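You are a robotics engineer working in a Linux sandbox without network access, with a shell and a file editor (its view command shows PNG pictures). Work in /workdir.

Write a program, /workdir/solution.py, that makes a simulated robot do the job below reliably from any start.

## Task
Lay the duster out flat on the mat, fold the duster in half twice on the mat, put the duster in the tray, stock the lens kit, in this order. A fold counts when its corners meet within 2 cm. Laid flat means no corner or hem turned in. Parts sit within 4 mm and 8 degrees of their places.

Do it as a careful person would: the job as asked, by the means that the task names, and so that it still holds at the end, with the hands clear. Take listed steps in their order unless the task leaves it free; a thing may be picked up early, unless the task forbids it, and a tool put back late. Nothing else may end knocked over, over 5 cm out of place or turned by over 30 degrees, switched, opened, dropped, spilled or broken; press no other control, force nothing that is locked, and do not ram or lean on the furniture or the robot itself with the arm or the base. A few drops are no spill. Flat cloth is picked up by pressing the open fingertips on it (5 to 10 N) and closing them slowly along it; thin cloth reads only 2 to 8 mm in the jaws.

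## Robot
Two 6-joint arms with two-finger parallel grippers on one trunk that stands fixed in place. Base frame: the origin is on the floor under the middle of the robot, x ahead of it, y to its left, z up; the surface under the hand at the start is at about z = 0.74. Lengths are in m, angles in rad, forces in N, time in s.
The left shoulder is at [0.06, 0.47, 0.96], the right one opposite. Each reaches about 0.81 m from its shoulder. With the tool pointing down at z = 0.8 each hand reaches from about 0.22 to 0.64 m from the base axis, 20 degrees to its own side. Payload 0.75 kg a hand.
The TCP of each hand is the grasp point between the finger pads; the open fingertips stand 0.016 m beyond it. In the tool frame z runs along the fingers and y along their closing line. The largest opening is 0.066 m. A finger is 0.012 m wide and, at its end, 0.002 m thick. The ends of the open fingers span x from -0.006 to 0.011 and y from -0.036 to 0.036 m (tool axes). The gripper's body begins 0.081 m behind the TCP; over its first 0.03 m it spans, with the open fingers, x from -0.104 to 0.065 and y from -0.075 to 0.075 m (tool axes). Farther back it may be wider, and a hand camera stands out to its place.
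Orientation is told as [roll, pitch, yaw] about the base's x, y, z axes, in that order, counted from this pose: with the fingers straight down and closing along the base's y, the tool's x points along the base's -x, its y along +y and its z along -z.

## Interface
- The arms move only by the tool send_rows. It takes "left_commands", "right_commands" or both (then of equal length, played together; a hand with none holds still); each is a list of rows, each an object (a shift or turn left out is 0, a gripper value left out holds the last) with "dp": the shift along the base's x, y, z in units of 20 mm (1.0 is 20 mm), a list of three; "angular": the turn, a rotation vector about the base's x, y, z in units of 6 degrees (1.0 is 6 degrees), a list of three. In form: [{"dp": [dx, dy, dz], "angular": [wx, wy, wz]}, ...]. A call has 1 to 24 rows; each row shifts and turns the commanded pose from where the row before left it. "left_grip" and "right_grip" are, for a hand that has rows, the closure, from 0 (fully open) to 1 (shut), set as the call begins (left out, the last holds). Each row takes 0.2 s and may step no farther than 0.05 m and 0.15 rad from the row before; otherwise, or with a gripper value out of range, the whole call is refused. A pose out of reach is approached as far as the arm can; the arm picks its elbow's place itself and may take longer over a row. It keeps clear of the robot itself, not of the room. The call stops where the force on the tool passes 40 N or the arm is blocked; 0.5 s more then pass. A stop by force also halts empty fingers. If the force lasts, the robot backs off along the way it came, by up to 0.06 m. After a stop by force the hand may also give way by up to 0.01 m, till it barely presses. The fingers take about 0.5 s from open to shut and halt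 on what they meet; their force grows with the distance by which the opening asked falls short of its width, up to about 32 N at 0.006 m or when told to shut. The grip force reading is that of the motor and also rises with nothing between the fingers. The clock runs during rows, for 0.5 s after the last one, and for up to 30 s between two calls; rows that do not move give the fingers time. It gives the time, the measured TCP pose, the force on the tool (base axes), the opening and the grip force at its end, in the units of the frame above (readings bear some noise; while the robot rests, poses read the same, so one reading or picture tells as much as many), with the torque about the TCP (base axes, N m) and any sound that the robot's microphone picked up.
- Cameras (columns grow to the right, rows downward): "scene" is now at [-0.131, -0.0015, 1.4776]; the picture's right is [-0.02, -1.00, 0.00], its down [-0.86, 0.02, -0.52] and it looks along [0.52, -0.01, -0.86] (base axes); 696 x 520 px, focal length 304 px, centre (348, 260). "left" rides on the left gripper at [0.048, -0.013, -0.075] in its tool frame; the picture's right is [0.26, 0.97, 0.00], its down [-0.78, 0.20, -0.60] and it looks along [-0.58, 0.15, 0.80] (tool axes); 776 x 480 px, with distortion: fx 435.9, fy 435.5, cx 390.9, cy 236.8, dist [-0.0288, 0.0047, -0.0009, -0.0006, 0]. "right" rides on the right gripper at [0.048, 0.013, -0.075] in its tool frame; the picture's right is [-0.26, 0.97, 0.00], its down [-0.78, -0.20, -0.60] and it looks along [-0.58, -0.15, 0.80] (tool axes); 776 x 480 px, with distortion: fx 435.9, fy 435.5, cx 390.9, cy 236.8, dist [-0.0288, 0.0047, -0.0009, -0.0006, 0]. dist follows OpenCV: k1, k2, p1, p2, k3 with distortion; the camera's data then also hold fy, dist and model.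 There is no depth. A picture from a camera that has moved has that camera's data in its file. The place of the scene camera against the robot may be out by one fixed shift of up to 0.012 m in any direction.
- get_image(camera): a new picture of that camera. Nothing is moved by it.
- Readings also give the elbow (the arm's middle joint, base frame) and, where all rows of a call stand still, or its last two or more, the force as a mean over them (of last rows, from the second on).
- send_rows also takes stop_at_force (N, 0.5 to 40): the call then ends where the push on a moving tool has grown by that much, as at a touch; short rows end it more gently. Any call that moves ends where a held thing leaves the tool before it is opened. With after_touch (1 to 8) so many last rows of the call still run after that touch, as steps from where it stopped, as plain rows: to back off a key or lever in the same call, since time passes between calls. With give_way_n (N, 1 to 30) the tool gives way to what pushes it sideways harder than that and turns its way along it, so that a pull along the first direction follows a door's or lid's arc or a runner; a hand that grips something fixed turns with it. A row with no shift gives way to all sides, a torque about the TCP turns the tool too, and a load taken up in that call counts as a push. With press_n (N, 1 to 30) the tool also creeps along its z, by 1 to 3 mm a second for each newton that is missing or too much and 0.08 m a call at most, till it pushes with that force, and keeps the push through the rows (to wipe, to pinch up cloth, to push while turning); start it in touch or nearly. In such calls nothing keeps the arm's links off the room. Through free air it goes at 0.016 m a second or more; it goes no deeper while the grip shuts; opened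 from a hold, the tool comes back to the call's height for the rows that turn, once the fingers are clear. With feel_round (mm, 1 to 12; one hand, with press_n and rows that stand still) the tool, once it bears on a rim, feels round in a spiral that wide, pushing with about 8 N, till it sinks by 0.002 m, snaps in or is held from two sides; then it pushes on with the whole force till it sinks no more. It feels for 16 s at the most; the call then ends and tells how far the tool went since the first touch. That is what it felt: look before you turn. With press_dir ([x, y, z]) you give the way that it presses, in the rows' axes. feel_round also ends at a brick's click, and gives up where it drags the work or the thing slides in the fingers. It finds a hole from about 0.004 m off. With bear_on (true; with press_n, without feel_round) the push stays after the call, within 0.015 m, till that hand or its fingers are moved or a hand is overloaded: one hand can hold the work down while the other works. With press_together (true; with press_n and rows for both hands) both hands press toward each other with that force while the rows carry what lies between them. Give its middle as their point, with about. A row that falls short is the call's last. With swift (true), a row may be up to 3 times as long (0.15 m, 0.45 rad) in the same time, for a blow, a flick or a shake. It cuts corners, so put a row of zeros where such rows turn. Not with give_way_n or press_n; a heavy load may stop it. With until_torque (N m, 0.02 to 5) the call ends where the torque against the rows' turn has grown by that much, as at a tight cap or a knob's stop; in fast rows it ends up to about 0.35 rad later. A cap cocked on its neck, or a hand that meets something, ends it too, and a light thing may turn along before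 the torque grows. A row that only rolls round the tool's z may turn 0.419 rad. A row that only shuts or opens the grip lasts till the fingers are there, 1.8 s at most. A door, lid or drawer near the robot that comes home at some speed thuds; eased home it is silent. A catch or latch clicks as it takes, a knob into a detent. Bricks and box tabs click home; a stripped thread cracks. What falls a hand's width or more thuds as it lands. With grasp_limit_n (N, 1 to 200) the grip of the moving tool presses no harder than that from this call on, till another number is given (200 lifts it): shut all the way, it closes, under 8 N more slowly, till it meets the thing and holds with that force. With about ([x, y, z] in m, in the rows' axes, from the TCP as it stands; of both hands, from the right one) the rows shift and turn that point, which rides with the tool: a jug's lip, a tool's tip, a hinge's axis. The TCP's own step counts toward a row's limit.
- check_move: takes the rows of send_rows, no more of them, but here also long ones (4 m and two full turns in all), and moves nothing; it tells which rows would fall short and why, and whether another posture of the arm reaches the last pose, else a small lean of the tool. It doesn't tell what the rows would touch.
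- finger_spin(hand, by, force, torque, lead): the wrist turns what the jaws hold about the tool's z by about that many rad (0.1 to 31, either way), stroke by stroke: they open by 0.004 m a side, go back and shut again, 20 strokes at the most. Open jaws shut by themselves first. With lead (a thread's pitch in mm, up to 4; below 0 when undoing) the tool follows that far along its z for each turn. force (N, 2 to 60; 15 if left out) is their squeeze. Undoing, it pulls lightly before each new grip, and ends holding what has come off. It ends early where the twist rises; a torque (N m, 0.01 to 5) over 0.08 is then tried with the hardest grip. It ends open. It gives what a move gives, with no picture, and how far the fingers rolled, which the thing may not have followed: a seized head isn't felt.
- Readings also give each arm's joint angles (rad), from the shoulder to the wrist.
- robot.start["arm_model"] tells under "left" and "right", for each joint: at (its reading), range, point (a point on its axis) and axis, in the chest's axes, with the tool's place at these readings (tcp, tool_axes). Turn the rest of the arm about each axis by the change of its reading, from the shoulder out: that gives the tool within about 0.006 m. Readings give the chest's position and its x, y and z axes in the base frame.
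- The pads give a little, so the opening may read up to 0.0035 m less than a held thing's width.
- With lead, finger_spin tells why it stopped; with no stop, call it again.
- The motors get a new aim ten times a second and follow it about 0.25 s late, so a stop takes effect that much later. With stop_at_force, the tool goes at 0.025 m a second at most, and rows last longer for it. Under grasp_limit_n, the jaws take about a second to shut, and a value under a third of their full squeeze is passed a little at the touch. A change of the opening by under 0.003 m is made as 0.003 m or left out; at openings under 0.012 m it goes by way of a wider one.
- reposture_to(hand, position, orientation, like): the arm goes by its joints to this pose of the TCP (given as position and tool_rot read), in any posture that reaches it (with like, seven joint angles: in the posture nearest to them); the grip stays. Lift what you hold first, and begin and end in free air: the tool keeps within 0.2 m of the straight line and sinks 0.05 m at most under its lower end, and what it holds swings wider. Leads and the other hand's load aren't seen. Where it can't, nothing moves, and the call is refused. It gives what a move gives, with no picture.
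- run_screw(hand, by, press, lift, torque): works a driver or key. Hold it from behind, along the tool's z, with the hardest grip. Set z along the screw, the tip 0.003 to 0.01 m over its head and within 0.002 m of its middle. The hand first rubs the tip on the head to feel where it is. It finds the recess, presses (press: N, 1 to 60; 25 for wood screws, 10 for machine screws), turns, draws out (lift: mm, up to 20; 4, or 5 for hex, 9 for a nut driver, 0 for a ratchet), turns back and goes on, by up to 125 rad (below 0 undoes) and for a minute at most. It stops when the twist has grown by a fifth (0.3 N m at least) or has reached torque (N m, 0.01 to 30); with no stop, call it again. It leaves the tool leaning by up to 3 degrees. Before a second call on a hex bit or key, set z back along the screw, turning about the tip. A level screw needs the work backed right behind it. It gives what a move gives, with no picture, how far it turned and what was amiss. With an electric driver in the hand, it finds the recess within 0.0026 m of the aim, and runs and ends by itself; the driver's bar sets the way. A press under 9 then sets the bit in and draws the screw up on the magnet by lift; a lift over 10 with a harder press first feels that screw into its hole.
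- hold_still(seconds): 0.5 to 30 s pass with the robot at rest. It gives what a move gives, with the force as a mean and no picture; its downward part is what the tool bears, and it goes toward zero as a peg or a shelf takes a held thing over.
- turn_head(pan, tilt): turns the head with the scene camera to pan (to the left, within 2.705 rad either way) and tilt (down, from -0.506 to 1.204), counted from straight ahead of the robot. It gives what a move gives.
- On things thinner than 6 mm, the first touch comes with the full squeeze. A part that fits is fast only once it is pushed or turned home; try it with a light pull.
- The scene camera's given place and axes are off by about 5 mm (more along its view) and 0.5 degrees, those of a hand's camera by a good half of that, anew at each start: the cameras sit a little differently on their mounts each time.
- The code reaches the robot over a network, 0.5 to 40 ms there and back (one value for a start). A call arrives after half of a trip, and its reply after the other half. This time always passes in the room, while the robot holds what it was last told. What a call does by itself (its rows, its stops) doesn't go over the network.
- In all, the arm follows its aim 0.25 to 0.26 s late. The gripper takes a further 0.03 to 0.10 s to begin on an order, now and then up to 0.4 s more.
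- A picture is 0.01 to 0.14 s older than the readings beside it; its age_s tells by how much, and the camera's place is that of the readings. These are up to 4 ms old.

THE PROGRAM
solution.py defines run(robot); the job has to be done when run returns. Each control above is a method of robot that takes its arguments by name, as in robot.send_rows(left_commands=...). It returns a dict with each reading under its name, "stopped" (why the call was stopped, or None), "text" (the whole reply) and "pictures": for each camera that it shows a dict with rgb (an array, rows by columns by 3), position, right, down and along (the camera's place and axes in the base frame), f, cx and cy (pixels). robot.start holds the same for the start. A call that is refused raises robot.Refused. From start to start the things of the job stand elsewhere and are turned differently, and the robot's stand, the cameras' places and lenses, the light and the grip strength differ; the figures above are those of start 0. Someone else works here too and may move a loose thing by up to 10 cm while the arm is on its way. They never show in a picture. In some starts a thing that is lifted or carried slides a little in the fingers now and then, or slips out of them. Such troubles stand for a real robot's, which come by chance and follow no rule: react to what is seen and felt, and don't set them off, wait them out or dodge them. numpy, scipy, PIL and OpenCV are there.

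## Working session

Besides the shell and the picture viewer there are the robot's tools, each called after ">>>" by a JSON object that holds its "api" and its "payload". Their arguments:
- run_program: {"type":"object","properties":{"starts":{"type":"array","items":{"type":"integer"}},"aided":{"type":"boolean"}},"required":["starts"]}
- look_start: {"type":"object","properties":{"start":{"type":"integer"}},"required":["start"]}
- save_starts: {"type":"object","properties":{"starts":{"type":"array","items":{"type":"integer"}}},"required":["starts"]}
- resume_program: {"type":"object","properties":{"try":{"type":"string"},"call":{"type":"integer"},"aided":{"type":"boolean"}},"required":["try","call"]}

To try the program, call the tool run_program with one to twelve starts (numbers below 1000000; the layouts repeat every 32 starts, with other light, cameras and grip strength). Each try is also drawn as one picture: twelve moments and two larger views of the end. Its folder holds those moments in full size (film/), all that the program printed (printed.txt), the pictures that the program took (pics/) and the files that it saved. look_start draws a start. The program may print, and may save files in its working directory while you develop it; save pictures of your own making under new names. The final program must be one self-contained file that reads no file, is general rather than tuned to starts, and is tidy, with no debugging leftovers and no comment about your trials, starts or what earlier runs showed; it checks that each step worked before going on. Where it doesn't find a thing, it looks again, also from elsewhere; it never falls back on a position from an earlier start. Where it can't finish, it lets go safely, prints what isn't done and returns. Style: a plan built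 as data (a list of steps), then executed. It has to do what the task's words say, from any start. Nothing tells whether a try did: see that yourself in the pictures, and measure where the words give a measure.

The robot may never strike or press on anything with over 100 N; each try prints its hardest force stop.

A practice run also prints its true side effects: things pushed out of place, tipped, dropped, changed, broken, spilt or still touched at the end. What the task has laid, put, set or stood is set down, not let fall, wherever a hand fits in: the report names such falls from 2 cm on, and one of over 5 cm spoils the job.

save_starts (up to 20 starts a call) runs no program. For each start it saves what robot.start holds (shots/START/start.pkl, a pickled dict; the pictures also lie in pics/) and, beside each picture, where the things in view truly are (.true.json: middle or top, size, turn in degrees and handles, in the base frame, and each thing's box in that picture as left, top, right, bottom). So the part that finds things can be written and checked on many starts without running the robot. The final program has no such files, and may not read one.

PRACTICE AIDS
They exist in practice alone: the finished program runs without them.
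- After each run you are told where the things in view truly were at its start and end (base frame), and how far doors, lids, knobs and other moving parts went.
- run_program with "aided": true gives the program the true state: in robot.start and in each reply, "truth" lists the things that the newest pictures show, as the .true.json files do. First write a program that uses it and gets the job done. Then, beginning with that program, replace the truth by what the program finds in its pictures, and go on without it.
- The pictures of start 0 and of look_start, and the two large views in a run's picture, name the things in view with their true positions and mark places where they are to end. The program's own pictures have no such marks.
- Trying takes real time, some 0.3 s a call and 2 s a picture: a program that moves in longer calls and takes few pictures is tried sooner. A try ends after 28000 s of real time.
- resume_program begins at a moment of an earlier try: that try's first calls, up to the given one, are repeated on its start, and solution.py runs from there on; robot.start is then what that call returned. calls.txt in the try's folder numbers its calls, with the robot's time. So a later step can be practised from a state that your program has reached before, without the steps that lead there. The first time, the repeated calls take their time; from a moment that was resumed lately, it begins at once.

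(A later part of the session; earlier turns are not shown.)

```bash
cd /workdir; for n in 082 085 086 087 088; do echo == $n; grep -E "^(R |BARE|SHUT|HUNG)" runs/${n}_start3/log.txt | cut -c1-200 | head -12; done; cut -c1-260 dev/w13.py dev/w14.py; python3 dev/m.py 085_3,086_3 5 384 h
```

```text
== 082
R C0 [[0.596, 0.139, 0.743], [0.588, 0.139, 0.743], [0.281, 0.137, 0.744], [0.278, 0.136, 0.744]]
R drag 0.55 0.05 -0.008 [[0, 0, 1], [8, -12, -1], [8, 3, -1], [1, 1, 1]]
R drag 0.32 0.05 -0.008 [[0, 0, 1], [8, -12, -1], [6, -3, -1], [1, 0, 1]]
SHUT 53 right 0.0023 8.4 [0.445, -0.001, 0.752] [[0.596, 0.136, 0.743], [0.595, 0.124, 0.743], [0.288, 0.122, 0.743], [0.28, 0.123, 0.745]]
R right [[0, -3, -1], [-1, -3, 1], [1, -12, 0], [1, -13, 0]]
SHUT 77 left 0.0029 11.0 [0.444, 0.134, 0.747] [[0.586, 0.141, 0.742], [0.582, 0.135, 0.743], [0.307, 0.137, 0.744], [0.299, 0.138, 0.745]]
R left [[-10, 2, -2], [-14, 8, 1], [20, 3, 1], [20, 2, 0]]
HUNG [[0.528, 0.153, 0.763], [0.543, 0.146, 0.778], [0.52, 0.155, 0.779], [0.522, 0.151, 0.769]] 0.1275 0.1363 [0.0026, 0.0022]
R end [[0.477, 0.147, 0.743], [0.469, 0.14, 0.745], [0.458, 0.146, 0.741], [0.47, 0.144, 0.741]] [[12.0, 13.0, 19.0], 0.27, 0.759]
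== 085
R C0 [[0.596, 0.139, 0.743], [0.588, 0.139, 0.743], [0.281, 0.137, 0.744], [0.278, 0.136, 0.744]]
BARE [0.44, 0.145] 0.0 [[0.596, 0.139, 0.743], [0.588, 0.139, 0.743], [0.281, 0.137, 0.744], [0.278, 0.136, 0.744]]
BARE [0.44, 0.145] 0.0072 [[0.596, 0.139, 0.743], [0.585, 0.138, 0.743], [0.286, 0.138, 0.744], [0.279, 0.136, 0.745]]
R ledge 0.0072 [[0, 0, 0], [-3, -1, 0], [5, 1, 0], [1, 0, 1]]
SHUT 49 right 0.0019 5.9 [0.441, -0.004, 0.752] [[0.595, 0.132, 0.743], [0.584, 0.128, 0.743], [0.287, 0.125, 0.744], [0.28, 0.126, 0.745]]
R right [[-1, -7, 0], [-4, -11, 0], [6, -12, 0], [2, -10, 1]]
SHUT 65 left 0.0022 7.4 [0.444, 0.129, 0.746] [[0.595, 0.132, 0.743], [0.578, 0.133, 0.742], [0.303, 0.136, 0.741], [0.281, 0.126, 0.746]]
R left [[-1, -7, 0], [-10, -6, -1], [22, -1, -3], [3, -10, 2]]
HUNG [[0.524, 0.09, 0.741], [0.544, 0.135, 0.769], [0.532, 0.142, 0.772], [0.418, 0.008, 0.743]] 0.1211 0.1347 [0.0022, 0.0018]
R end [[0.499, 0.075, 0.744], [0.474, 0.123, 0.742], [0.469, 0.141, 0.741], [0.418, 0.008, 0.741]] [[105.0, 128.0, 142.0], 0.29, 0.784]
R drag [0.477, -0.03] [-0.01, 0] [[3, -5, 1], [0, 0, 0], [0, 0, 0], [-1, 1, 0]]
R drag [0.467, -0.03] [0.01, 0] [[0, 0, 0], [0, 0, 0], [0, 0, 0], [0, 0, 0]]
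== 086
R C0 [[0.596, 0.139, 0.743], [0.588, 0.139, 0.743], [0.281, 0.137, 0.744], [0.278, 0.136, 0.744]]
R ledge 0.0 [[0, 0, 0], [0, 0, 0], [0, 0, 0], [0, 0, 0]]
R ledge 0.0054 [[0, 0, 0], [-3, -2, 0], [6, 2, 0], [1, 0, 1]]
R ledge 0.0061 [[0, 0, 0], [-3, -2, 0], [6, 2, 0], [1, 0, 1]]
R ledge 0.0066 [[0, 0, 0], [-4, -2, 0], [7, 3, 0], [1, 0, 1]]
R ledge 0.0076 [[0, 0, 0], [-5, -2, 0], [9, 4, 0], [1, 0, 1]]
SHUT 78 left 0.0 24.2 [0.441, 0.138, 0.746] [[0.594, 0.14, 0.743], [0.583, 0.138, 0.743], [0.291, 0.141, 0.744], [0.28, 0.137, 0.745]]
R B 0.0 [[-2, 1, 0], [-5, -1, 0], [10, 4, 0], [2, 1, 1]]
R mark 79 [0.438, 0.148, 0.782, -89.305, -0.567, -29.362]
R up [[-2, 1, 0], [-5, -1, 0], [10, 4, 0], [2, 1, 1]]
SHUT 107 right 0.0027 3.1 [0.442, -0.0, 0.751] [[0.595, 0.133, 0.743], [0.583, 0.131, 0.743], [0.289, 0.127, 0.744], [0.281, 0.125, 0.745]]
R right 0.0027 [[-1, -6, 0], [-5, -8, 0], [8, -10, 0], [3, -11, 1]]
== 087
R C0 [[0.596, 0.139, 0.743], [0.588, 0.139, 0.743], [0.281, 0.137, 0.744], [0.278, 0.136, 0.744]]
R ledge 0.0 [[0, 0, 0], [0, 0, 0], [0, 0, 0], [0, 0, 0]]
R ledge 0.0168 [[0, 0, 1], [-5, -1, 0], [9, 3, -1], [1, 0, 1]]
SHUT 40 left 0.0 25.8 [0.446, 0.13, 0.747] [[0.591, 0.142, 0.742], [0.581, 0.139, 0.743], [0.29, 0.14, 0.743], [0.279, 0.136, 0.745]]
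== 088
R C0 [[0.596, 0.139, 0.743], [0.588, 0.139, 0.743], [0.281, 0.137, 0.744], [0.278, 0.136, 0.744]]
R ledge 0.0 [[[0, 0, 0], [0, 0, 0], [0, 0, 0], [0, 0, 0]], 0.755]
R ledge 0.0154 [[[0, 0, 0], [-2, -7, 1], [10, 3, -1], [1, 0, 1]], 0.755]
SHUT 40 left 0.0016 32.8 [0.447, 0.132, 0.747] [[0.559, 0.163, 0.743], [0.56, 0.157, 0.744], [0.292, 0.142, 0.744], [0.287, 0.141, 0.745]]
R B 0.0016 [[[-37, 24, 0], [-28, 18, 1], [11, 5, 0], [9, 5, 1]], 0.765]
R mark 40 [0.447, 0.14, 0.761, -88.862, 1.282, -30.804] [0.44, 0.145] {'left': [0.44, 0.146], 'right': [0.44, 0.003]} [90.5989, 32] 90.5989
R up [[[-37, 24, 0], [-27, 18, 1], [10, 5, 0], [9, 5, 1]], 0.763]
R pulled [[[-37, 24, -1], [-23, 22, 0], [2, 7, 1], [9, 6, 0]], 0.765]
R regrip 0.0018 [0.0, -0.001, -0.0, 0.021, -0.092, 0.151] [[[-44, 25, 0], [-43, 33, -2], [11, 26, -3], [9, 6, -1]], 0.769]
SHUT 75 right 0.0023 11.0 [0.44, 0.027, 0.752] [[0.552, 0.164, 0.743], [0.545, 0.172, 0.741], [0.293, 0.149, 0.741], [0.287, 0.127, 0.743]]
R right 0.0023 [[[-44, 25, 0], [-43, 33, -2], [12, 12, -3], [9, -9, -1]], 0.776]
R mark 76
MAXCALLS[0]=220
def rel(c0): return ((own()-c0)*1000).round().astype(int).tolist()
def big(rig,h,text):
    v=rig.look(h); save('c',v.rgb,text=text); dump('view',(v.rgb,v.position,v.axes,v.lens,v.distortion,own(),rig.tips(h))); return v
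def land_on_ledge(rig, point, outward, wrist):
    hand='left'
    def aim(_):
        p, axes = rig.tool(hand); view = rig.look(hand); c = p + lowest_edge(axes)
        border, ledge = beside(view, point, outward, c[2]); depth=np.clip(ledge/2-0.0005,0.0025,0.006)
        save("h", view.rgb[::-1, ::-1][130:480, 160:620], [], f"{(border - c[:2]) @ outward * 1000:.1f} / {depth * 1000:.1f} L{ledge*1000:.1f}")
        return border - depth * outward
    touch_down(rig, {hand: point - 0.003 * outward}, {hand: wrist}, FOLD_OPENING, (0.001, 0.002), aim)
def run(robot):
    rig,mat=resumed(robot); rig.look('scene'); c0=own(); log('R C0',c0)
    sheet = sheet_seen(rig, mat, "once"); along = heading_across(sheet); across = towards(along)
    right, deeper = wrist_at_right(sheet.corners[1:3].mean(0) + 0.005 * across, along, 32)
    wrists = {"left": (along - 180, 30), "right": right}; wrist=wrists['left']
    borders = side_spots(rig, sheet, wrists); point=borders['left']
    rig.move({'right':tips_at(borders['right']-0.08*across,0.83,*right)})
    for _ in range(5):
        rig.move({"left": tips_at(point, TABLE + 0.03, *wrist)}, grip={"left": FOLD_OPENING})
        point, ledge = beside(big(rig,'left','bare'), point, across); log('R ledge',ledge,rel(c0))
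        if ledge > 0.007: break
        touch_down(rig, {"left": point - 0.016 * across}, {"left": wrist}, FOLD_OPENING, (0.005, 0.008))
        slide(rig, "left", (ledge - 0.011) * across)
        rig.shift({"left": 0.02 * UP})
    land_on_ledge(rig,point,across,wrist); shut_on(rig,['left']); log('R B',rig.width('left'),rel(c0)); at0=rig.pose('left'); log('R mark',_calls[0],at0)
    rig.stay(['left'],grip={'left':0.03}); hp(rig,'left','open'); rig.shift({'left':at(0.01*across,0.03)}); big(rig,'left','up'); log('R up',rel(c0))
    rig.move({"left": viewpoint(point + 0.04 * across, TABLE + 0.03, along - 180, 40)}); big(rig,'left','away')
    take_border(rig, "right", borders["right"] - 0.008 * across, -across, wrists["right"], 0.005 + deeper); big(rig,'left','right'); log('R right',rig.width('right'),rel(c0)); log('R mark',_calls[0])
    pose=at0+np.r_[-0.008*across,0.004,0,0,0]
    rig.move({'left':[pose+np.r_[0.01*across,0.03,0,0,0],pose]},grip={'left':0.04},step=0.01); rig.settle({'left':pose}); hp(rig,'left','over')
    rig.stay(['left'],grip={'left':0},grasp_limit_n=200); rig.stay(['left']); hp(rig,'left','regrip'); log('R regrip',rig.width('left'),rig.pose('left')-pose,rel(c0))
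    end = np.array([mat[0] - 0.13, rig.tips("right")[1]])
    trail_down(rig, 90, end, towards(180), 0.2, {"left": (-180, -35), "right": (right[0] - along, 35)}, 8)
    sh=sheet_seen(rig,mat,'end'); log('R end',own(),gaps()); closeups(rig,mat)
MAXCALLS[0]=220
FOLD_OPENING=0.056
def rel(c0): return ((own()-c0)*1000).round().astype(int).tolist(), TRUTH["duster"]["top_z"]
def big(rig,h,text):
    v=rig.look(h); save('c',v.rgb,text=text); dump('view',(v.rgb,v.position,v.axes,v.lens,v.distortion,own(),rig.tips(h))); return v
def land_on_ledge(rig, point, outward, wrist):
    hand='left'
    def aim(_):
        p, axes = rig.tool(hand); view = rig.look(hand); c = p + lowest_edge(axes)
        border, ledge = beside(view, point, outward, c[2]); depth=np.clip(ledge-0.004,0.004,0.008)
        save("h", view.rgb[::-1, ::-1][130:480, 160:620], [], f"{(border - c[:2]) @ outward * 1000:.1f} / {depth * 1000:.1f} L{ledge*1000:.1f}")
        return border - depth * outward
    touch_down(rig, {hand: point - 0.006 * outward}, {hand: wrist}, FOLD_OPENING, (0.0015, 0.002), aim)
def run(robot):
    rig,mat=resumed(robot); rig.look('scene'); c0=own(); log('R C0',c0)
    sheet = sheet_seen(rig, mat, "once"); along = heading_across(sheet); across = towards(along)
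    right, deeper = wrist_at_right(sheet.corners[1:3].mean(0) + 0.005 * across, along, 32)
    wrists = {"left": (along - 180, 30), "right": right}; wrist=wrists['left']
    borders = side_spots(rig, sheet, wrists); point=borders['left']
    rig.move({'right':tips_at(borders['right']-0.08*across,0.83,*right)})
    for _ in range(5):
        rig.move({"left": tips_at(point, TABLE + 0.03, *wrist)}, grip={"left": FOLD_OPENING})
        point, ledge = beside(big(rig,'left','bare'), point, across); log('R ledge',ledge,rel(c0))
        if ledge > 0.011: break
        touch_down(rig, {"left": point - (ledge+0.01) * across}, {"left": wrist}, FOLD_OPENING, (0.005, 0.008))
        slide(rig, "left", (ledge - 0.021) * across)
        rig.shift({"left": 0.02 * UP})
    land_on_ledge(rig,point,across,wrist); assert not shut_on(rig,['left']); log('R B',rig.width('left'),rel(c0)); at0=rig.pose('left'); log('R mark',_calls[0],at0,point,borders,right,along)
    tip=rig.tips('left')[:2]; tip=point+((tip-point)@towards(along-90))*towards(along-90)
    rig.stay(['left'],grip={'left':0.025}); hp(rig,'left','open'); rig.shift({'left':at(0.01*across,0.03)}); big(rig,'left','up'); log('R up',rel(c0))
    touch_down(rig, {"left": tip - (ledge+0.01) * across}, {"left": wrist}, 0.056, (0.005, 0.005)); hp(rig,'left','pull')
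    slide(rig,'left',(ledge+0.003)*across); hp(rig,'left','pulled'); log('R pulled',rel(c0)); z=rig.pose('left')[2]
    rig.shift({'left':0.03*UP}); big(rig,'left','up')
    pose=tips_at(tip-0.011*across,TABLE,*wrist); pose[2]=z+0.004
    rig.move({'left':pose},grip={'left':0.044},step=0.01); rig.settle({'left':pose}); hp(rig,'left','over')
    rig.stay(['left'],grip={'left':0},grasp_limit_n=200); rig.stay(['left']); hp(rig,'left','regrip'); log('R regrip',rig.width('left'),rig.pose('left')-pose,rel(c0))
    take_border(rig, "right", borders["right"] - 0.003 * across, -across, wrists["right"], 0.007 + deeper); big(rig,'left','right'); log('R right',rig.width('right'),rel(c0)); log('R mark',_calls[0])
    end = np.array([mat[0] - 0.13, rig.tips("right")[1]])
    trail_down(rig, 90, end, towards(180), 0.2, {"left": (-180, -35), "right": (right[0] - along, 35)}, 8)
    sh=sheet_seen(rig,mat,'end'); log('R end',own(),gaps()); closeups(rig,mat)
(1920, 1460)
```

View /workdir/pics/a.png

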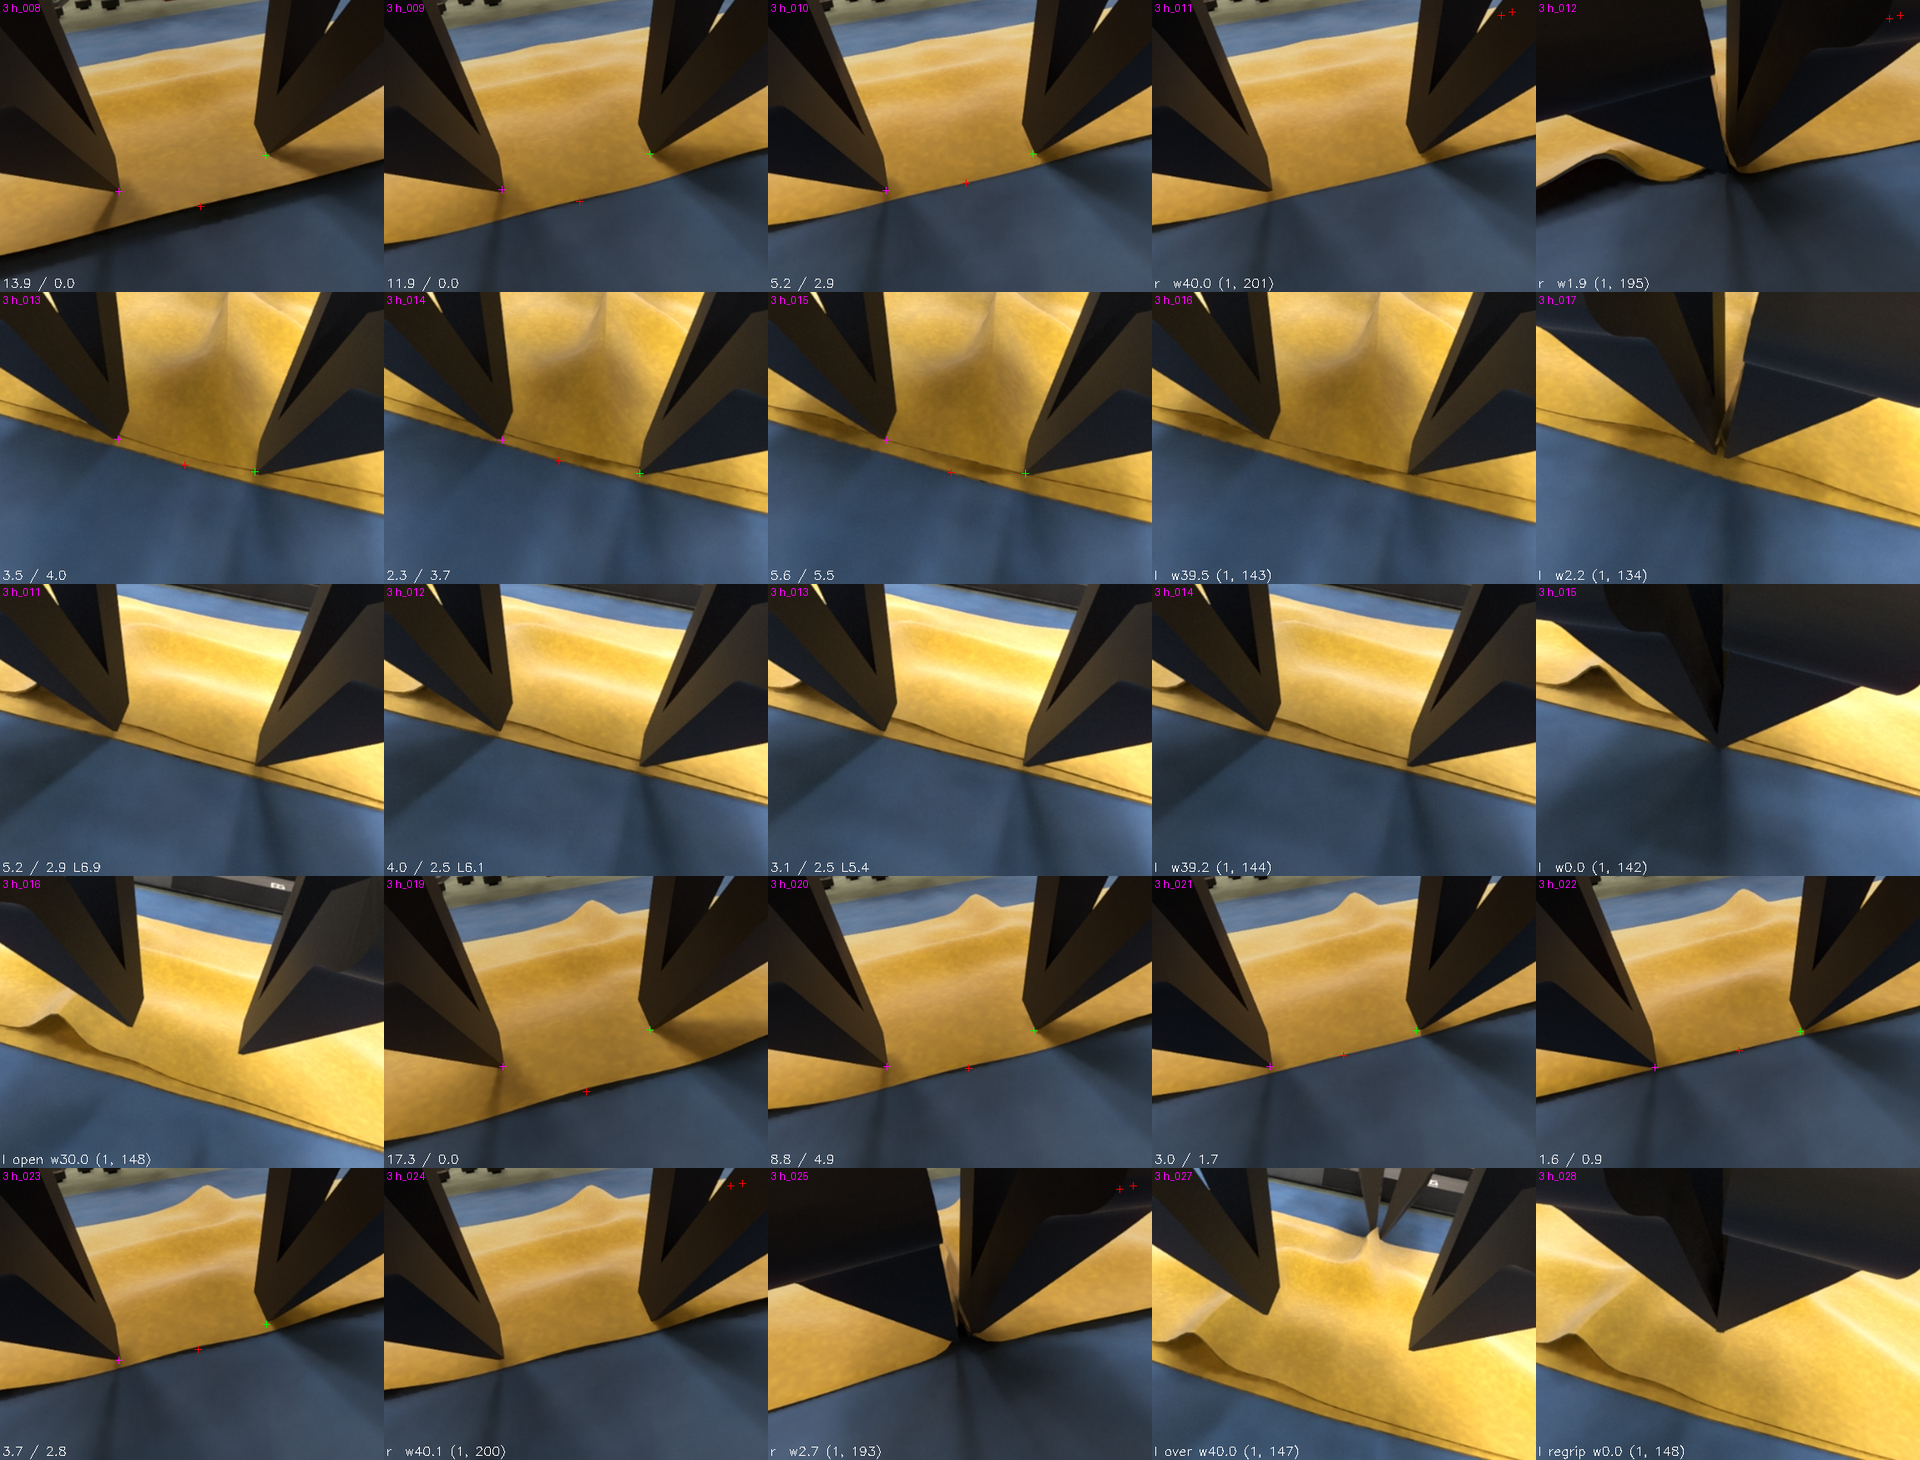

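```bash
cd /workdir; ls; wc -l src/*; cat build.sh; ls dev; ls runs | tail -20
```

```text
__pycache__
build.sh
dev
pics
runs
shots
solution.py
src
start0
    79 src/05_dev.py
   135 src/10_geometry.py
   161 src/20_pictures.py
    54 src/25_fitting.py
   200 src/30_arms.py
   279 src/40_pinch.py
   439 src/50_spread.py
   228 src/60_fold.py
   175 src/75_kitsight.py
   251 src/80_kit.py
    47 src/85_tray.py
    58 src/90_plan.py
  2106 total
#!/bin/bash
# usage: build.sh [extra files] : development build
cd /workdir; cat src/05_dev.py src/[1-9]*.py "$@" > solution.py; echo; echo 'run = dev(run)' >> solution.py; python3 -m py_compile solution.py && echo built
air.py
c.py
cal.py
cl.py
e1.py
e2.py
e3.py
e4.py
e5.py
e6.py
e7.py
e8.py
f1.py
f2.py
f3.py
f4.py
f5.py
grid.py
grips.py
hang.py
job1.py
k1.py
k2.py
l.sh
lays.py
le.py
lib0.py
lib1.py
lib2.py
lib3.py
m.py
mont.py
off.py
p1.py
pick.py
r.sh
seg.py
slide.py
sq.py
t1.py
tri.py
v1.py
vis1.py
w1.py
w10.py
w11.py
w12.py
w13.py
w14.py
w15.py
w16.py
w17.py
w2.py
w3.py
w4.py
w5.py
w6.py
w7.py
w8.py
w9.py
x.sh
x1.py
x2.py
x3.py
x4.py
x5.py
x6.py
x7.py
xl.py
y0.py
y1.py
y2.py
y3.py
y4.py
y5.py
y6.py
y7.py
z1.py
z2.py
z3.py
z4.py
z5.py
z6.py
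z7.py
z8.py
097_start47
097_start48
097_start6
098_start3
099_start3
100_start3
101_start32
101_start33
101_start34
101_start36
101_start40
101_start41
101_start46
101_start49
101_start50
101_start51
101_start53
101_start62
102_start3
103_start3
```

```bash
cd /workdir; cat src/60_fold.py
```

```text
# ---------------------------------------------------------------- folding

FOLD_OPENING, WIDE_OPENING = 0.046, 0.056


def look_closely(rig, points, wrists):
    """A picture from each hand of its point on the table."""
    rig.rise(points, 0.83)
    rig.move({hand: viewpoint(point, TABLE + 0.02, *wrists[hand]) for hand, point in points.items()},
             grip=dict.fromkeys(points, FULL_OPENING))
    rig.stay(points)
    return {hand: rig.look(hand) for hand in points}


def corner_in(view, point, outward):
    """The cloth's outermost place near a point."""
    chart = view.from_above(point - 0.02 * unit(outward), 0.04, 0.0005, TABLE + 0.002)
    places = chart.places(pixels_of(largest(opened(duster_mask(chart.rgb), 3))))
    if len(places) < 200:
        raise Failed("the duster is not where it was")
    corner = places[np.argsort(places @ outward)[-6:]].mean(0)
    save("p", chart.rgb, chart.pixels(np.array([point, corner])), f"{off_corner(corner)}"); log("CORNER", point, corner, ((corner - own()[off_corner(corner)[0], :2]) * 1000).round(1))  #D
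    return corner


def side_middles(rig, sheet, wrists):
    """The middles of the sheet's left and right side, each from its hand's close looks at the ends."""
    ends = {hand: [] for hand in HANDS}
    for picks in ({"left": 0, "right": 2}, {"left": 3, "right": 1}):
        views = look_closely(rig, {hand: sheet.corners[i] for hand, i in picks.items()}, wrists)
        for hand, i in picks.items():
            outward = sum(unit(sheet.corners[i] - sheet.corners[(i + step) % 4]) for step in (-1, 1))
            ends[hand].append(corner_in(views[hand], sheet.corners[i], outward))
    return {hand: np.mean(ends[hand], axis=0) for hand in HANDS}


def border_in(view, point, outward, z=TABLE + 0.001):
    """Where the cloth ends, on a line through a point near its border."""
    line = point + np.arange(-0.035, 0.035, 0.0003)[:, None] * outward
    cloth = sample(duster_mask(view.rgb), view.project(np.c_[line, np.full(len(line), z)]))
    ends = [i for i in np.flatnonzero(cloth[:-20]) if not cloth[i + 1:i + 21].any() and cloth[max(0, i - 20):i + 1].mean() > 0.5]
    if not ends:
        raise Failed("the duster's edge is not where it was")
    return min(line[ends], key=lambda end: norm(end - point))


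def ledge_in(view, border, outward, z=TABLE + 0.001):
    """How far the lower layer sticks out at a place on the border: up to the dark line under the upper layer's hem."""
    pace = 0.0002
    depths = np.arange(0, 0.05, pace)
    strip = border - depths[:, None, None] * outward + np.linspace(-0.003, 0.003, 15)[:, None] * outward[::-1] * [1, -1]
    light = read_at(log_colours(view, 0.5)[..., :2].mean(2), view, np.insert(strip, 2, z, axis=2)).mean(1)
    dips = [min(light[i - 6:i].max(), light[i:i + 40].max()) - light[i] for i in range(9, len(light) - 10)]
    found = np.flatnonzero(np.nan_to_num(dips) > 0.07)
    return depths[9 + found[0] + np.argmin(light[9 + found[0]:][:8])] if len(found) else 0.0


def beside(view, point, outward, z=TABLE + 0.001):
    """The cloth's border on both sides of a point, and how far a lower layer sticks out there."""
    borders = np.array([border_in(view, point + side * outward[::-1] * [1, -1], outward, z) for side in (-0.016, -0.008, 0.008, 0.016)])
    ledges = [ledge_in(view, border, outward, z) for border in borders]
    log("LEDGE", (np.array(ledges) * 1000).round(1)); dump("ledge", (view.rgb, view.position, view.axes, view.lens, view.distortion, point, outward, z, own()))  #D
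    return borders.mean(0), np.mean(np.sort(ledges)[1:3])


def crest_poses(right, along, width, z, wrists, lean=(0, 0)):
    """Poses with the fingertips on a level line that starts at the right hand; wrists are (turn, tilt) against it."""
    return {hand: leant(tips_at(right + width * towards(along) * (hand == "left"), z, along + wrists[hand][0],
                                wrists[hand][1], along), np.array(lean)) for hand in HANDS}


def trail_down(rig, along, width, end, way, run, wrists, over):
    """Lift the held crest till the cloth hangs free, turn it to the heading along, and trail it down.

    The right hand travels in the direction way for the length run, and ends over end.
    """
    right, begun = rig.tips("right")[:2], heading(rig.tips("left") - rig.tips("right"))
    stations = [crest_poses(right, begun, width, 0.92, wrists)]
    stations += [crest_poses(right + share * (end - run * way - right), begun + share * (along - begun), width, 0.92, wrists)
                 for share in np.linspace(0, 1, 7)[1:]]
    rig.move({hand: [station[hand] for station in stations] for hand in HANDS}, step=0.025)
    rig.settle(stations[-1], 0.003)
    log("HUNG", own(), span(rig), width, [rig.width(h) for h in HANDS], [rig.force(h) for h in HANDS]); sv(rig, "hung"); view = rig.look("scene"); dump("hung", (view.rgb, view.position, view.axes, view.lens, view.distortion, rig.tips("left"), rig.tips("right"), own()))  #D
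    require_hold(rig)
    course = [(1, 0.145, 0), (0.75, 0.118, 0.25), (0.45, 0.075, 0.6), (0.2, 0.035, 0.9), (0, 0.012, 1)]
    stations = [crest_poses(end - share * run * way, along, width, TABLE + height, wrists, -tilt * over * way)
                for share, height, tilt in course]
    rig.move({hand: [station[hand] for station in stations] for hand in HANDS}, step=0.015)
    rig.move(stations[-1])
    log("DOWN", _calls[0], own(), span(rig))  #D
    rig.stay(HANDS, grip=dict.fromkeys(HANDS, 0.02))
    rig.shift({hand: at(0.02 * way, 0.012) for hand in HANDS}, step=0.01)
    rig.shift({hand: at(0.02 * way, 0.03) for hand in HANDS}, step=0.01, grip=dict.fromkeys(HANDS, FULL_OPENING))
    rig.rise(HANDS, 0.86)


def heading_across(sheet):
    return heading(np.sum(sheet.corners * [[1], [-1], [-1], [1]], axis=0))


def side_spots(rig, sheet, wrists):
    """The places on the sheet's left and right border that lie halfway along them."""
    middles = side_middles(rig, sheet, wrists)
    views = look_closely(rig, middles, wrists)
    return {hand: border_in(views[hand], middles[hand], SIDE_OF[hand] * towards(heading_across(sheet))) for hand in HANDS}


def require_hold(rig, hands=HANDS):
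    if not all(holding(rig, hand) for hand in hands):
        raise Failed("the duster slipped")


def wrist_at_right(point, along, least_tilt):
    """How the right hand reaches a border that runs square to along: its yaw and tilt, and the added depth."""
    reach = wrist_for("right", point, along, 25, least_tilt, margin=0.01)
    if reach is None:
        raise Failed("the duster is out of reach")
    log("WRIST", point, along, reach)  #D
    return reach[1:], 0.4 * FOLD_OPENING * abs(np.sin(np.radians(reach[1] - along)))


def fold_once(rig, mat):
    """Lift the duster by its middle and lay it down doubled, with the crease on the right."""
    sheet = sheet_seen(rig, mat, "before")
    along = heading_across(sheet)
    right, deeper = wrist_at_right(sheet.corners[1:3].mean(0) + 0.015 * towards(along), along, 11)
    wrists, inward = {"left": (along, 10), "right": right}, {"left": -towards(along), "right": towards(along)}
    borders = side_spots(rig, sheet, wrists)
    slack = np.clip(SIDE - norm(borders["left"] - borders["right"]) - 0.004, 0, 0.012)
    log("SLACK", slack, norm(borders["left"] - borders["right"]), own())  #D
    borders["right"] += deeper * inward["right"]
    waiting = HANDS
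    for depth, opening in [(0.011, FOLD_OPENING), (0.012, FOLD_OPENING + 0.004), (0.015, WIDE_OPENING)]:
        touch_down(rig, {hand: borders[hand] + depth * inward[hand] for hand in waiting}, wrists, opening,
                   dict.fromkeys(HANDS, (0.003, 0.0014)))
        waiting = shut_on(rig, waiting)
        if not waiting:
            break
    require_hold(rig)
    near = mat[0] - MAT_HALF[0] + 0.02
    reached = SHOULDER["left"][1] - np.sqrt(0.718 ** 2 - (near + span(rig) - SHOULDER["left"][0]) ** 2)
    end = np.array([near, max(mat[1] - MAT_HALF[1] + 0.035, 0.0, reached)])
    trail_down(rig, 0, span(rig) + 0.002 + slack, end, towards(-90), min(0.2, 0.285 - end[1]),
               {"left": (0, 10), "right": (right[0] - along, 10)}, 20)
    even_up_hem(rig, mat)


def hem_seen(rig, point, outward):
    """From the left hand just over a point of the open hem: that point, and how far the lower layer sticks out."""
    rig.move({"left": tips_at(point + 0.012 * outward, TABLE + 0.04, heading(-outward), 25)}, grip={"left": FULL_OPENING})
    view = rig.look("left"); save("c", view.rgb, text=f"{gaps()}")  #D
    return beside(rig.look("left"), point, outward)


def shift_upper_layer(rig, spot, outward, way):
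    drag(rig, {"left": (spot, spot + way * outward)}, {"left": (heading(-outward), 25)}, WIDE_OPENING)


def even_up_hem(rig, mat):
    """Pull the doubled duster's upper layer out where its corners fall short of the lower ones."""
    sheet = sheet_seen(rig, mat, "uneven")
    outward, along = towards(heading_across(sheet)), unit(sheet.corners[0] - sheet.corners[3])
    points = [sheet.corners[0] - 0.035 * along, sheet.corners[3] + 0.035 * along]
    log("R FOLD1", own(), gaps())  #D
    rig.move({"left": tips_at(points[0], 0.84, heading(-outward), 30)})
    even = 0
    for end in (0, 1) * 3:
        points[end], ledge = hem_seen(rig, points[end], outward)
        log("R EVEN", end, ledge, own())  #D
        even = even + 1 if ledge < 0.008 else 0
        if even == 2:
            break
        if not even:
            shift_upper_layer(rig, points[end] - (ledge + 0.01) * outward, outward, ledge - 0.003)


def lies_doubled(rig, mat):
    return has_shape(sheet_seen(rig, mat, "doubled?"), mat, SIDE / 2, SIDE, 0.018)


def bare_lower_hem(rig, point, outward):
    """Push the upper layer back till the lower one shows at a point of the border. Returns that point."""
    for _ in range(5):
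        point, ledge = hem_seen(rig, point, outward)
        log("BARE", point, ledge, own())  #D
        if ledge > 0.014:
            return point
        shift_upper_layer(rig, point - (ledge + 0.01) * outward, outward, ledge - 0.019)
    raise Failed("the lower layer does not show")


def fold_twice(rig, mat):
    """Lift the doubled duster by its crease and its lower hem, which carries the upper one, and lay it down in four."""
    sheet = sheet_seen(rig, mat, "once")
    along = heading_across(sheet)
    outward = {hand: SIDE_OF[hand] * towards(along) for hand in HANDS}
    right, deeper = wrist_at_right(sheet.corners[1:3].mean(0) + 0.005 * towards(along), along, 32)
    wrists = {"left": (along - 180, 30), "right": right}
    borders = side_spots(rig, sheet, wrists)
    rig.move({"right": tips_at(borders["right"] + 0.08 * outward["right"], 0.83, *right)})
    borders["left"] = bare_lower_hem(rig, borders["left"], outward["left"])

    def aim(hand):
        p, axes = rig.tool(hand)
        view = rig.look(hand)
        border, ledge = beside(view, borders[hand], outward[hand], (p + lowest_edge(axes))[2])
        depth = extra + (np.clip(ledge - 0.007, 0.0075, 0.0095) if hand == "left" else 0.008 + deeper)
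        c = p + lowest_edge(axes); save("h", view.rgb[::-1, ::-1][130:480, 160:620], [], f"{hand[0]} {(border - c[:2]) @ outward[hand] * 1000:.1f} / {depth * 1000:.1f} L{ledge * 1000:.1f}")  #D
        borders[hand] += outward[hand] * ((border - borders[hand]) @ outward[hand])
        return border - depth * outward[hand]

    waiting = HANDS
    for extra, opening in [(0, FOLD_OPENING), (0.001, FOLD_OPENING + 0.004), (0.002, WIDE_OPENING)]:
        touch_down(rig, {hand: borders[hand] - {"left": 0.008, "right": 0.005}[hand] * outward[hand] for hand in waiting}, wrists, opening,
                   {"left": (0.0018, 0.002), "right": (0.004, 0.002)}, aim)
        waiting = shut_on(rig, waiting)
        if not waiting:
            break
    require_hold(rig)
    end = np.array([mat[0] - 0.13, rig.tips("right")[1]])
    trail_down(rig, 90, SIDE / 2 - 0.012 - deeper, end, towards(180), 0.2, {"left": (-180, -35), "right": (right[0] - along, 35)}, 8)
    sheet_seen(rig, mat, "end"); log("R end", own(), gaps()); closeups(rig, mat)  #D


def lies_quartered(rig, mat):
    return has_shape(sheet_seen(rig, mat, "quartered?"), mat, SIDE / 2, SIDE / 2, 0.022)
```

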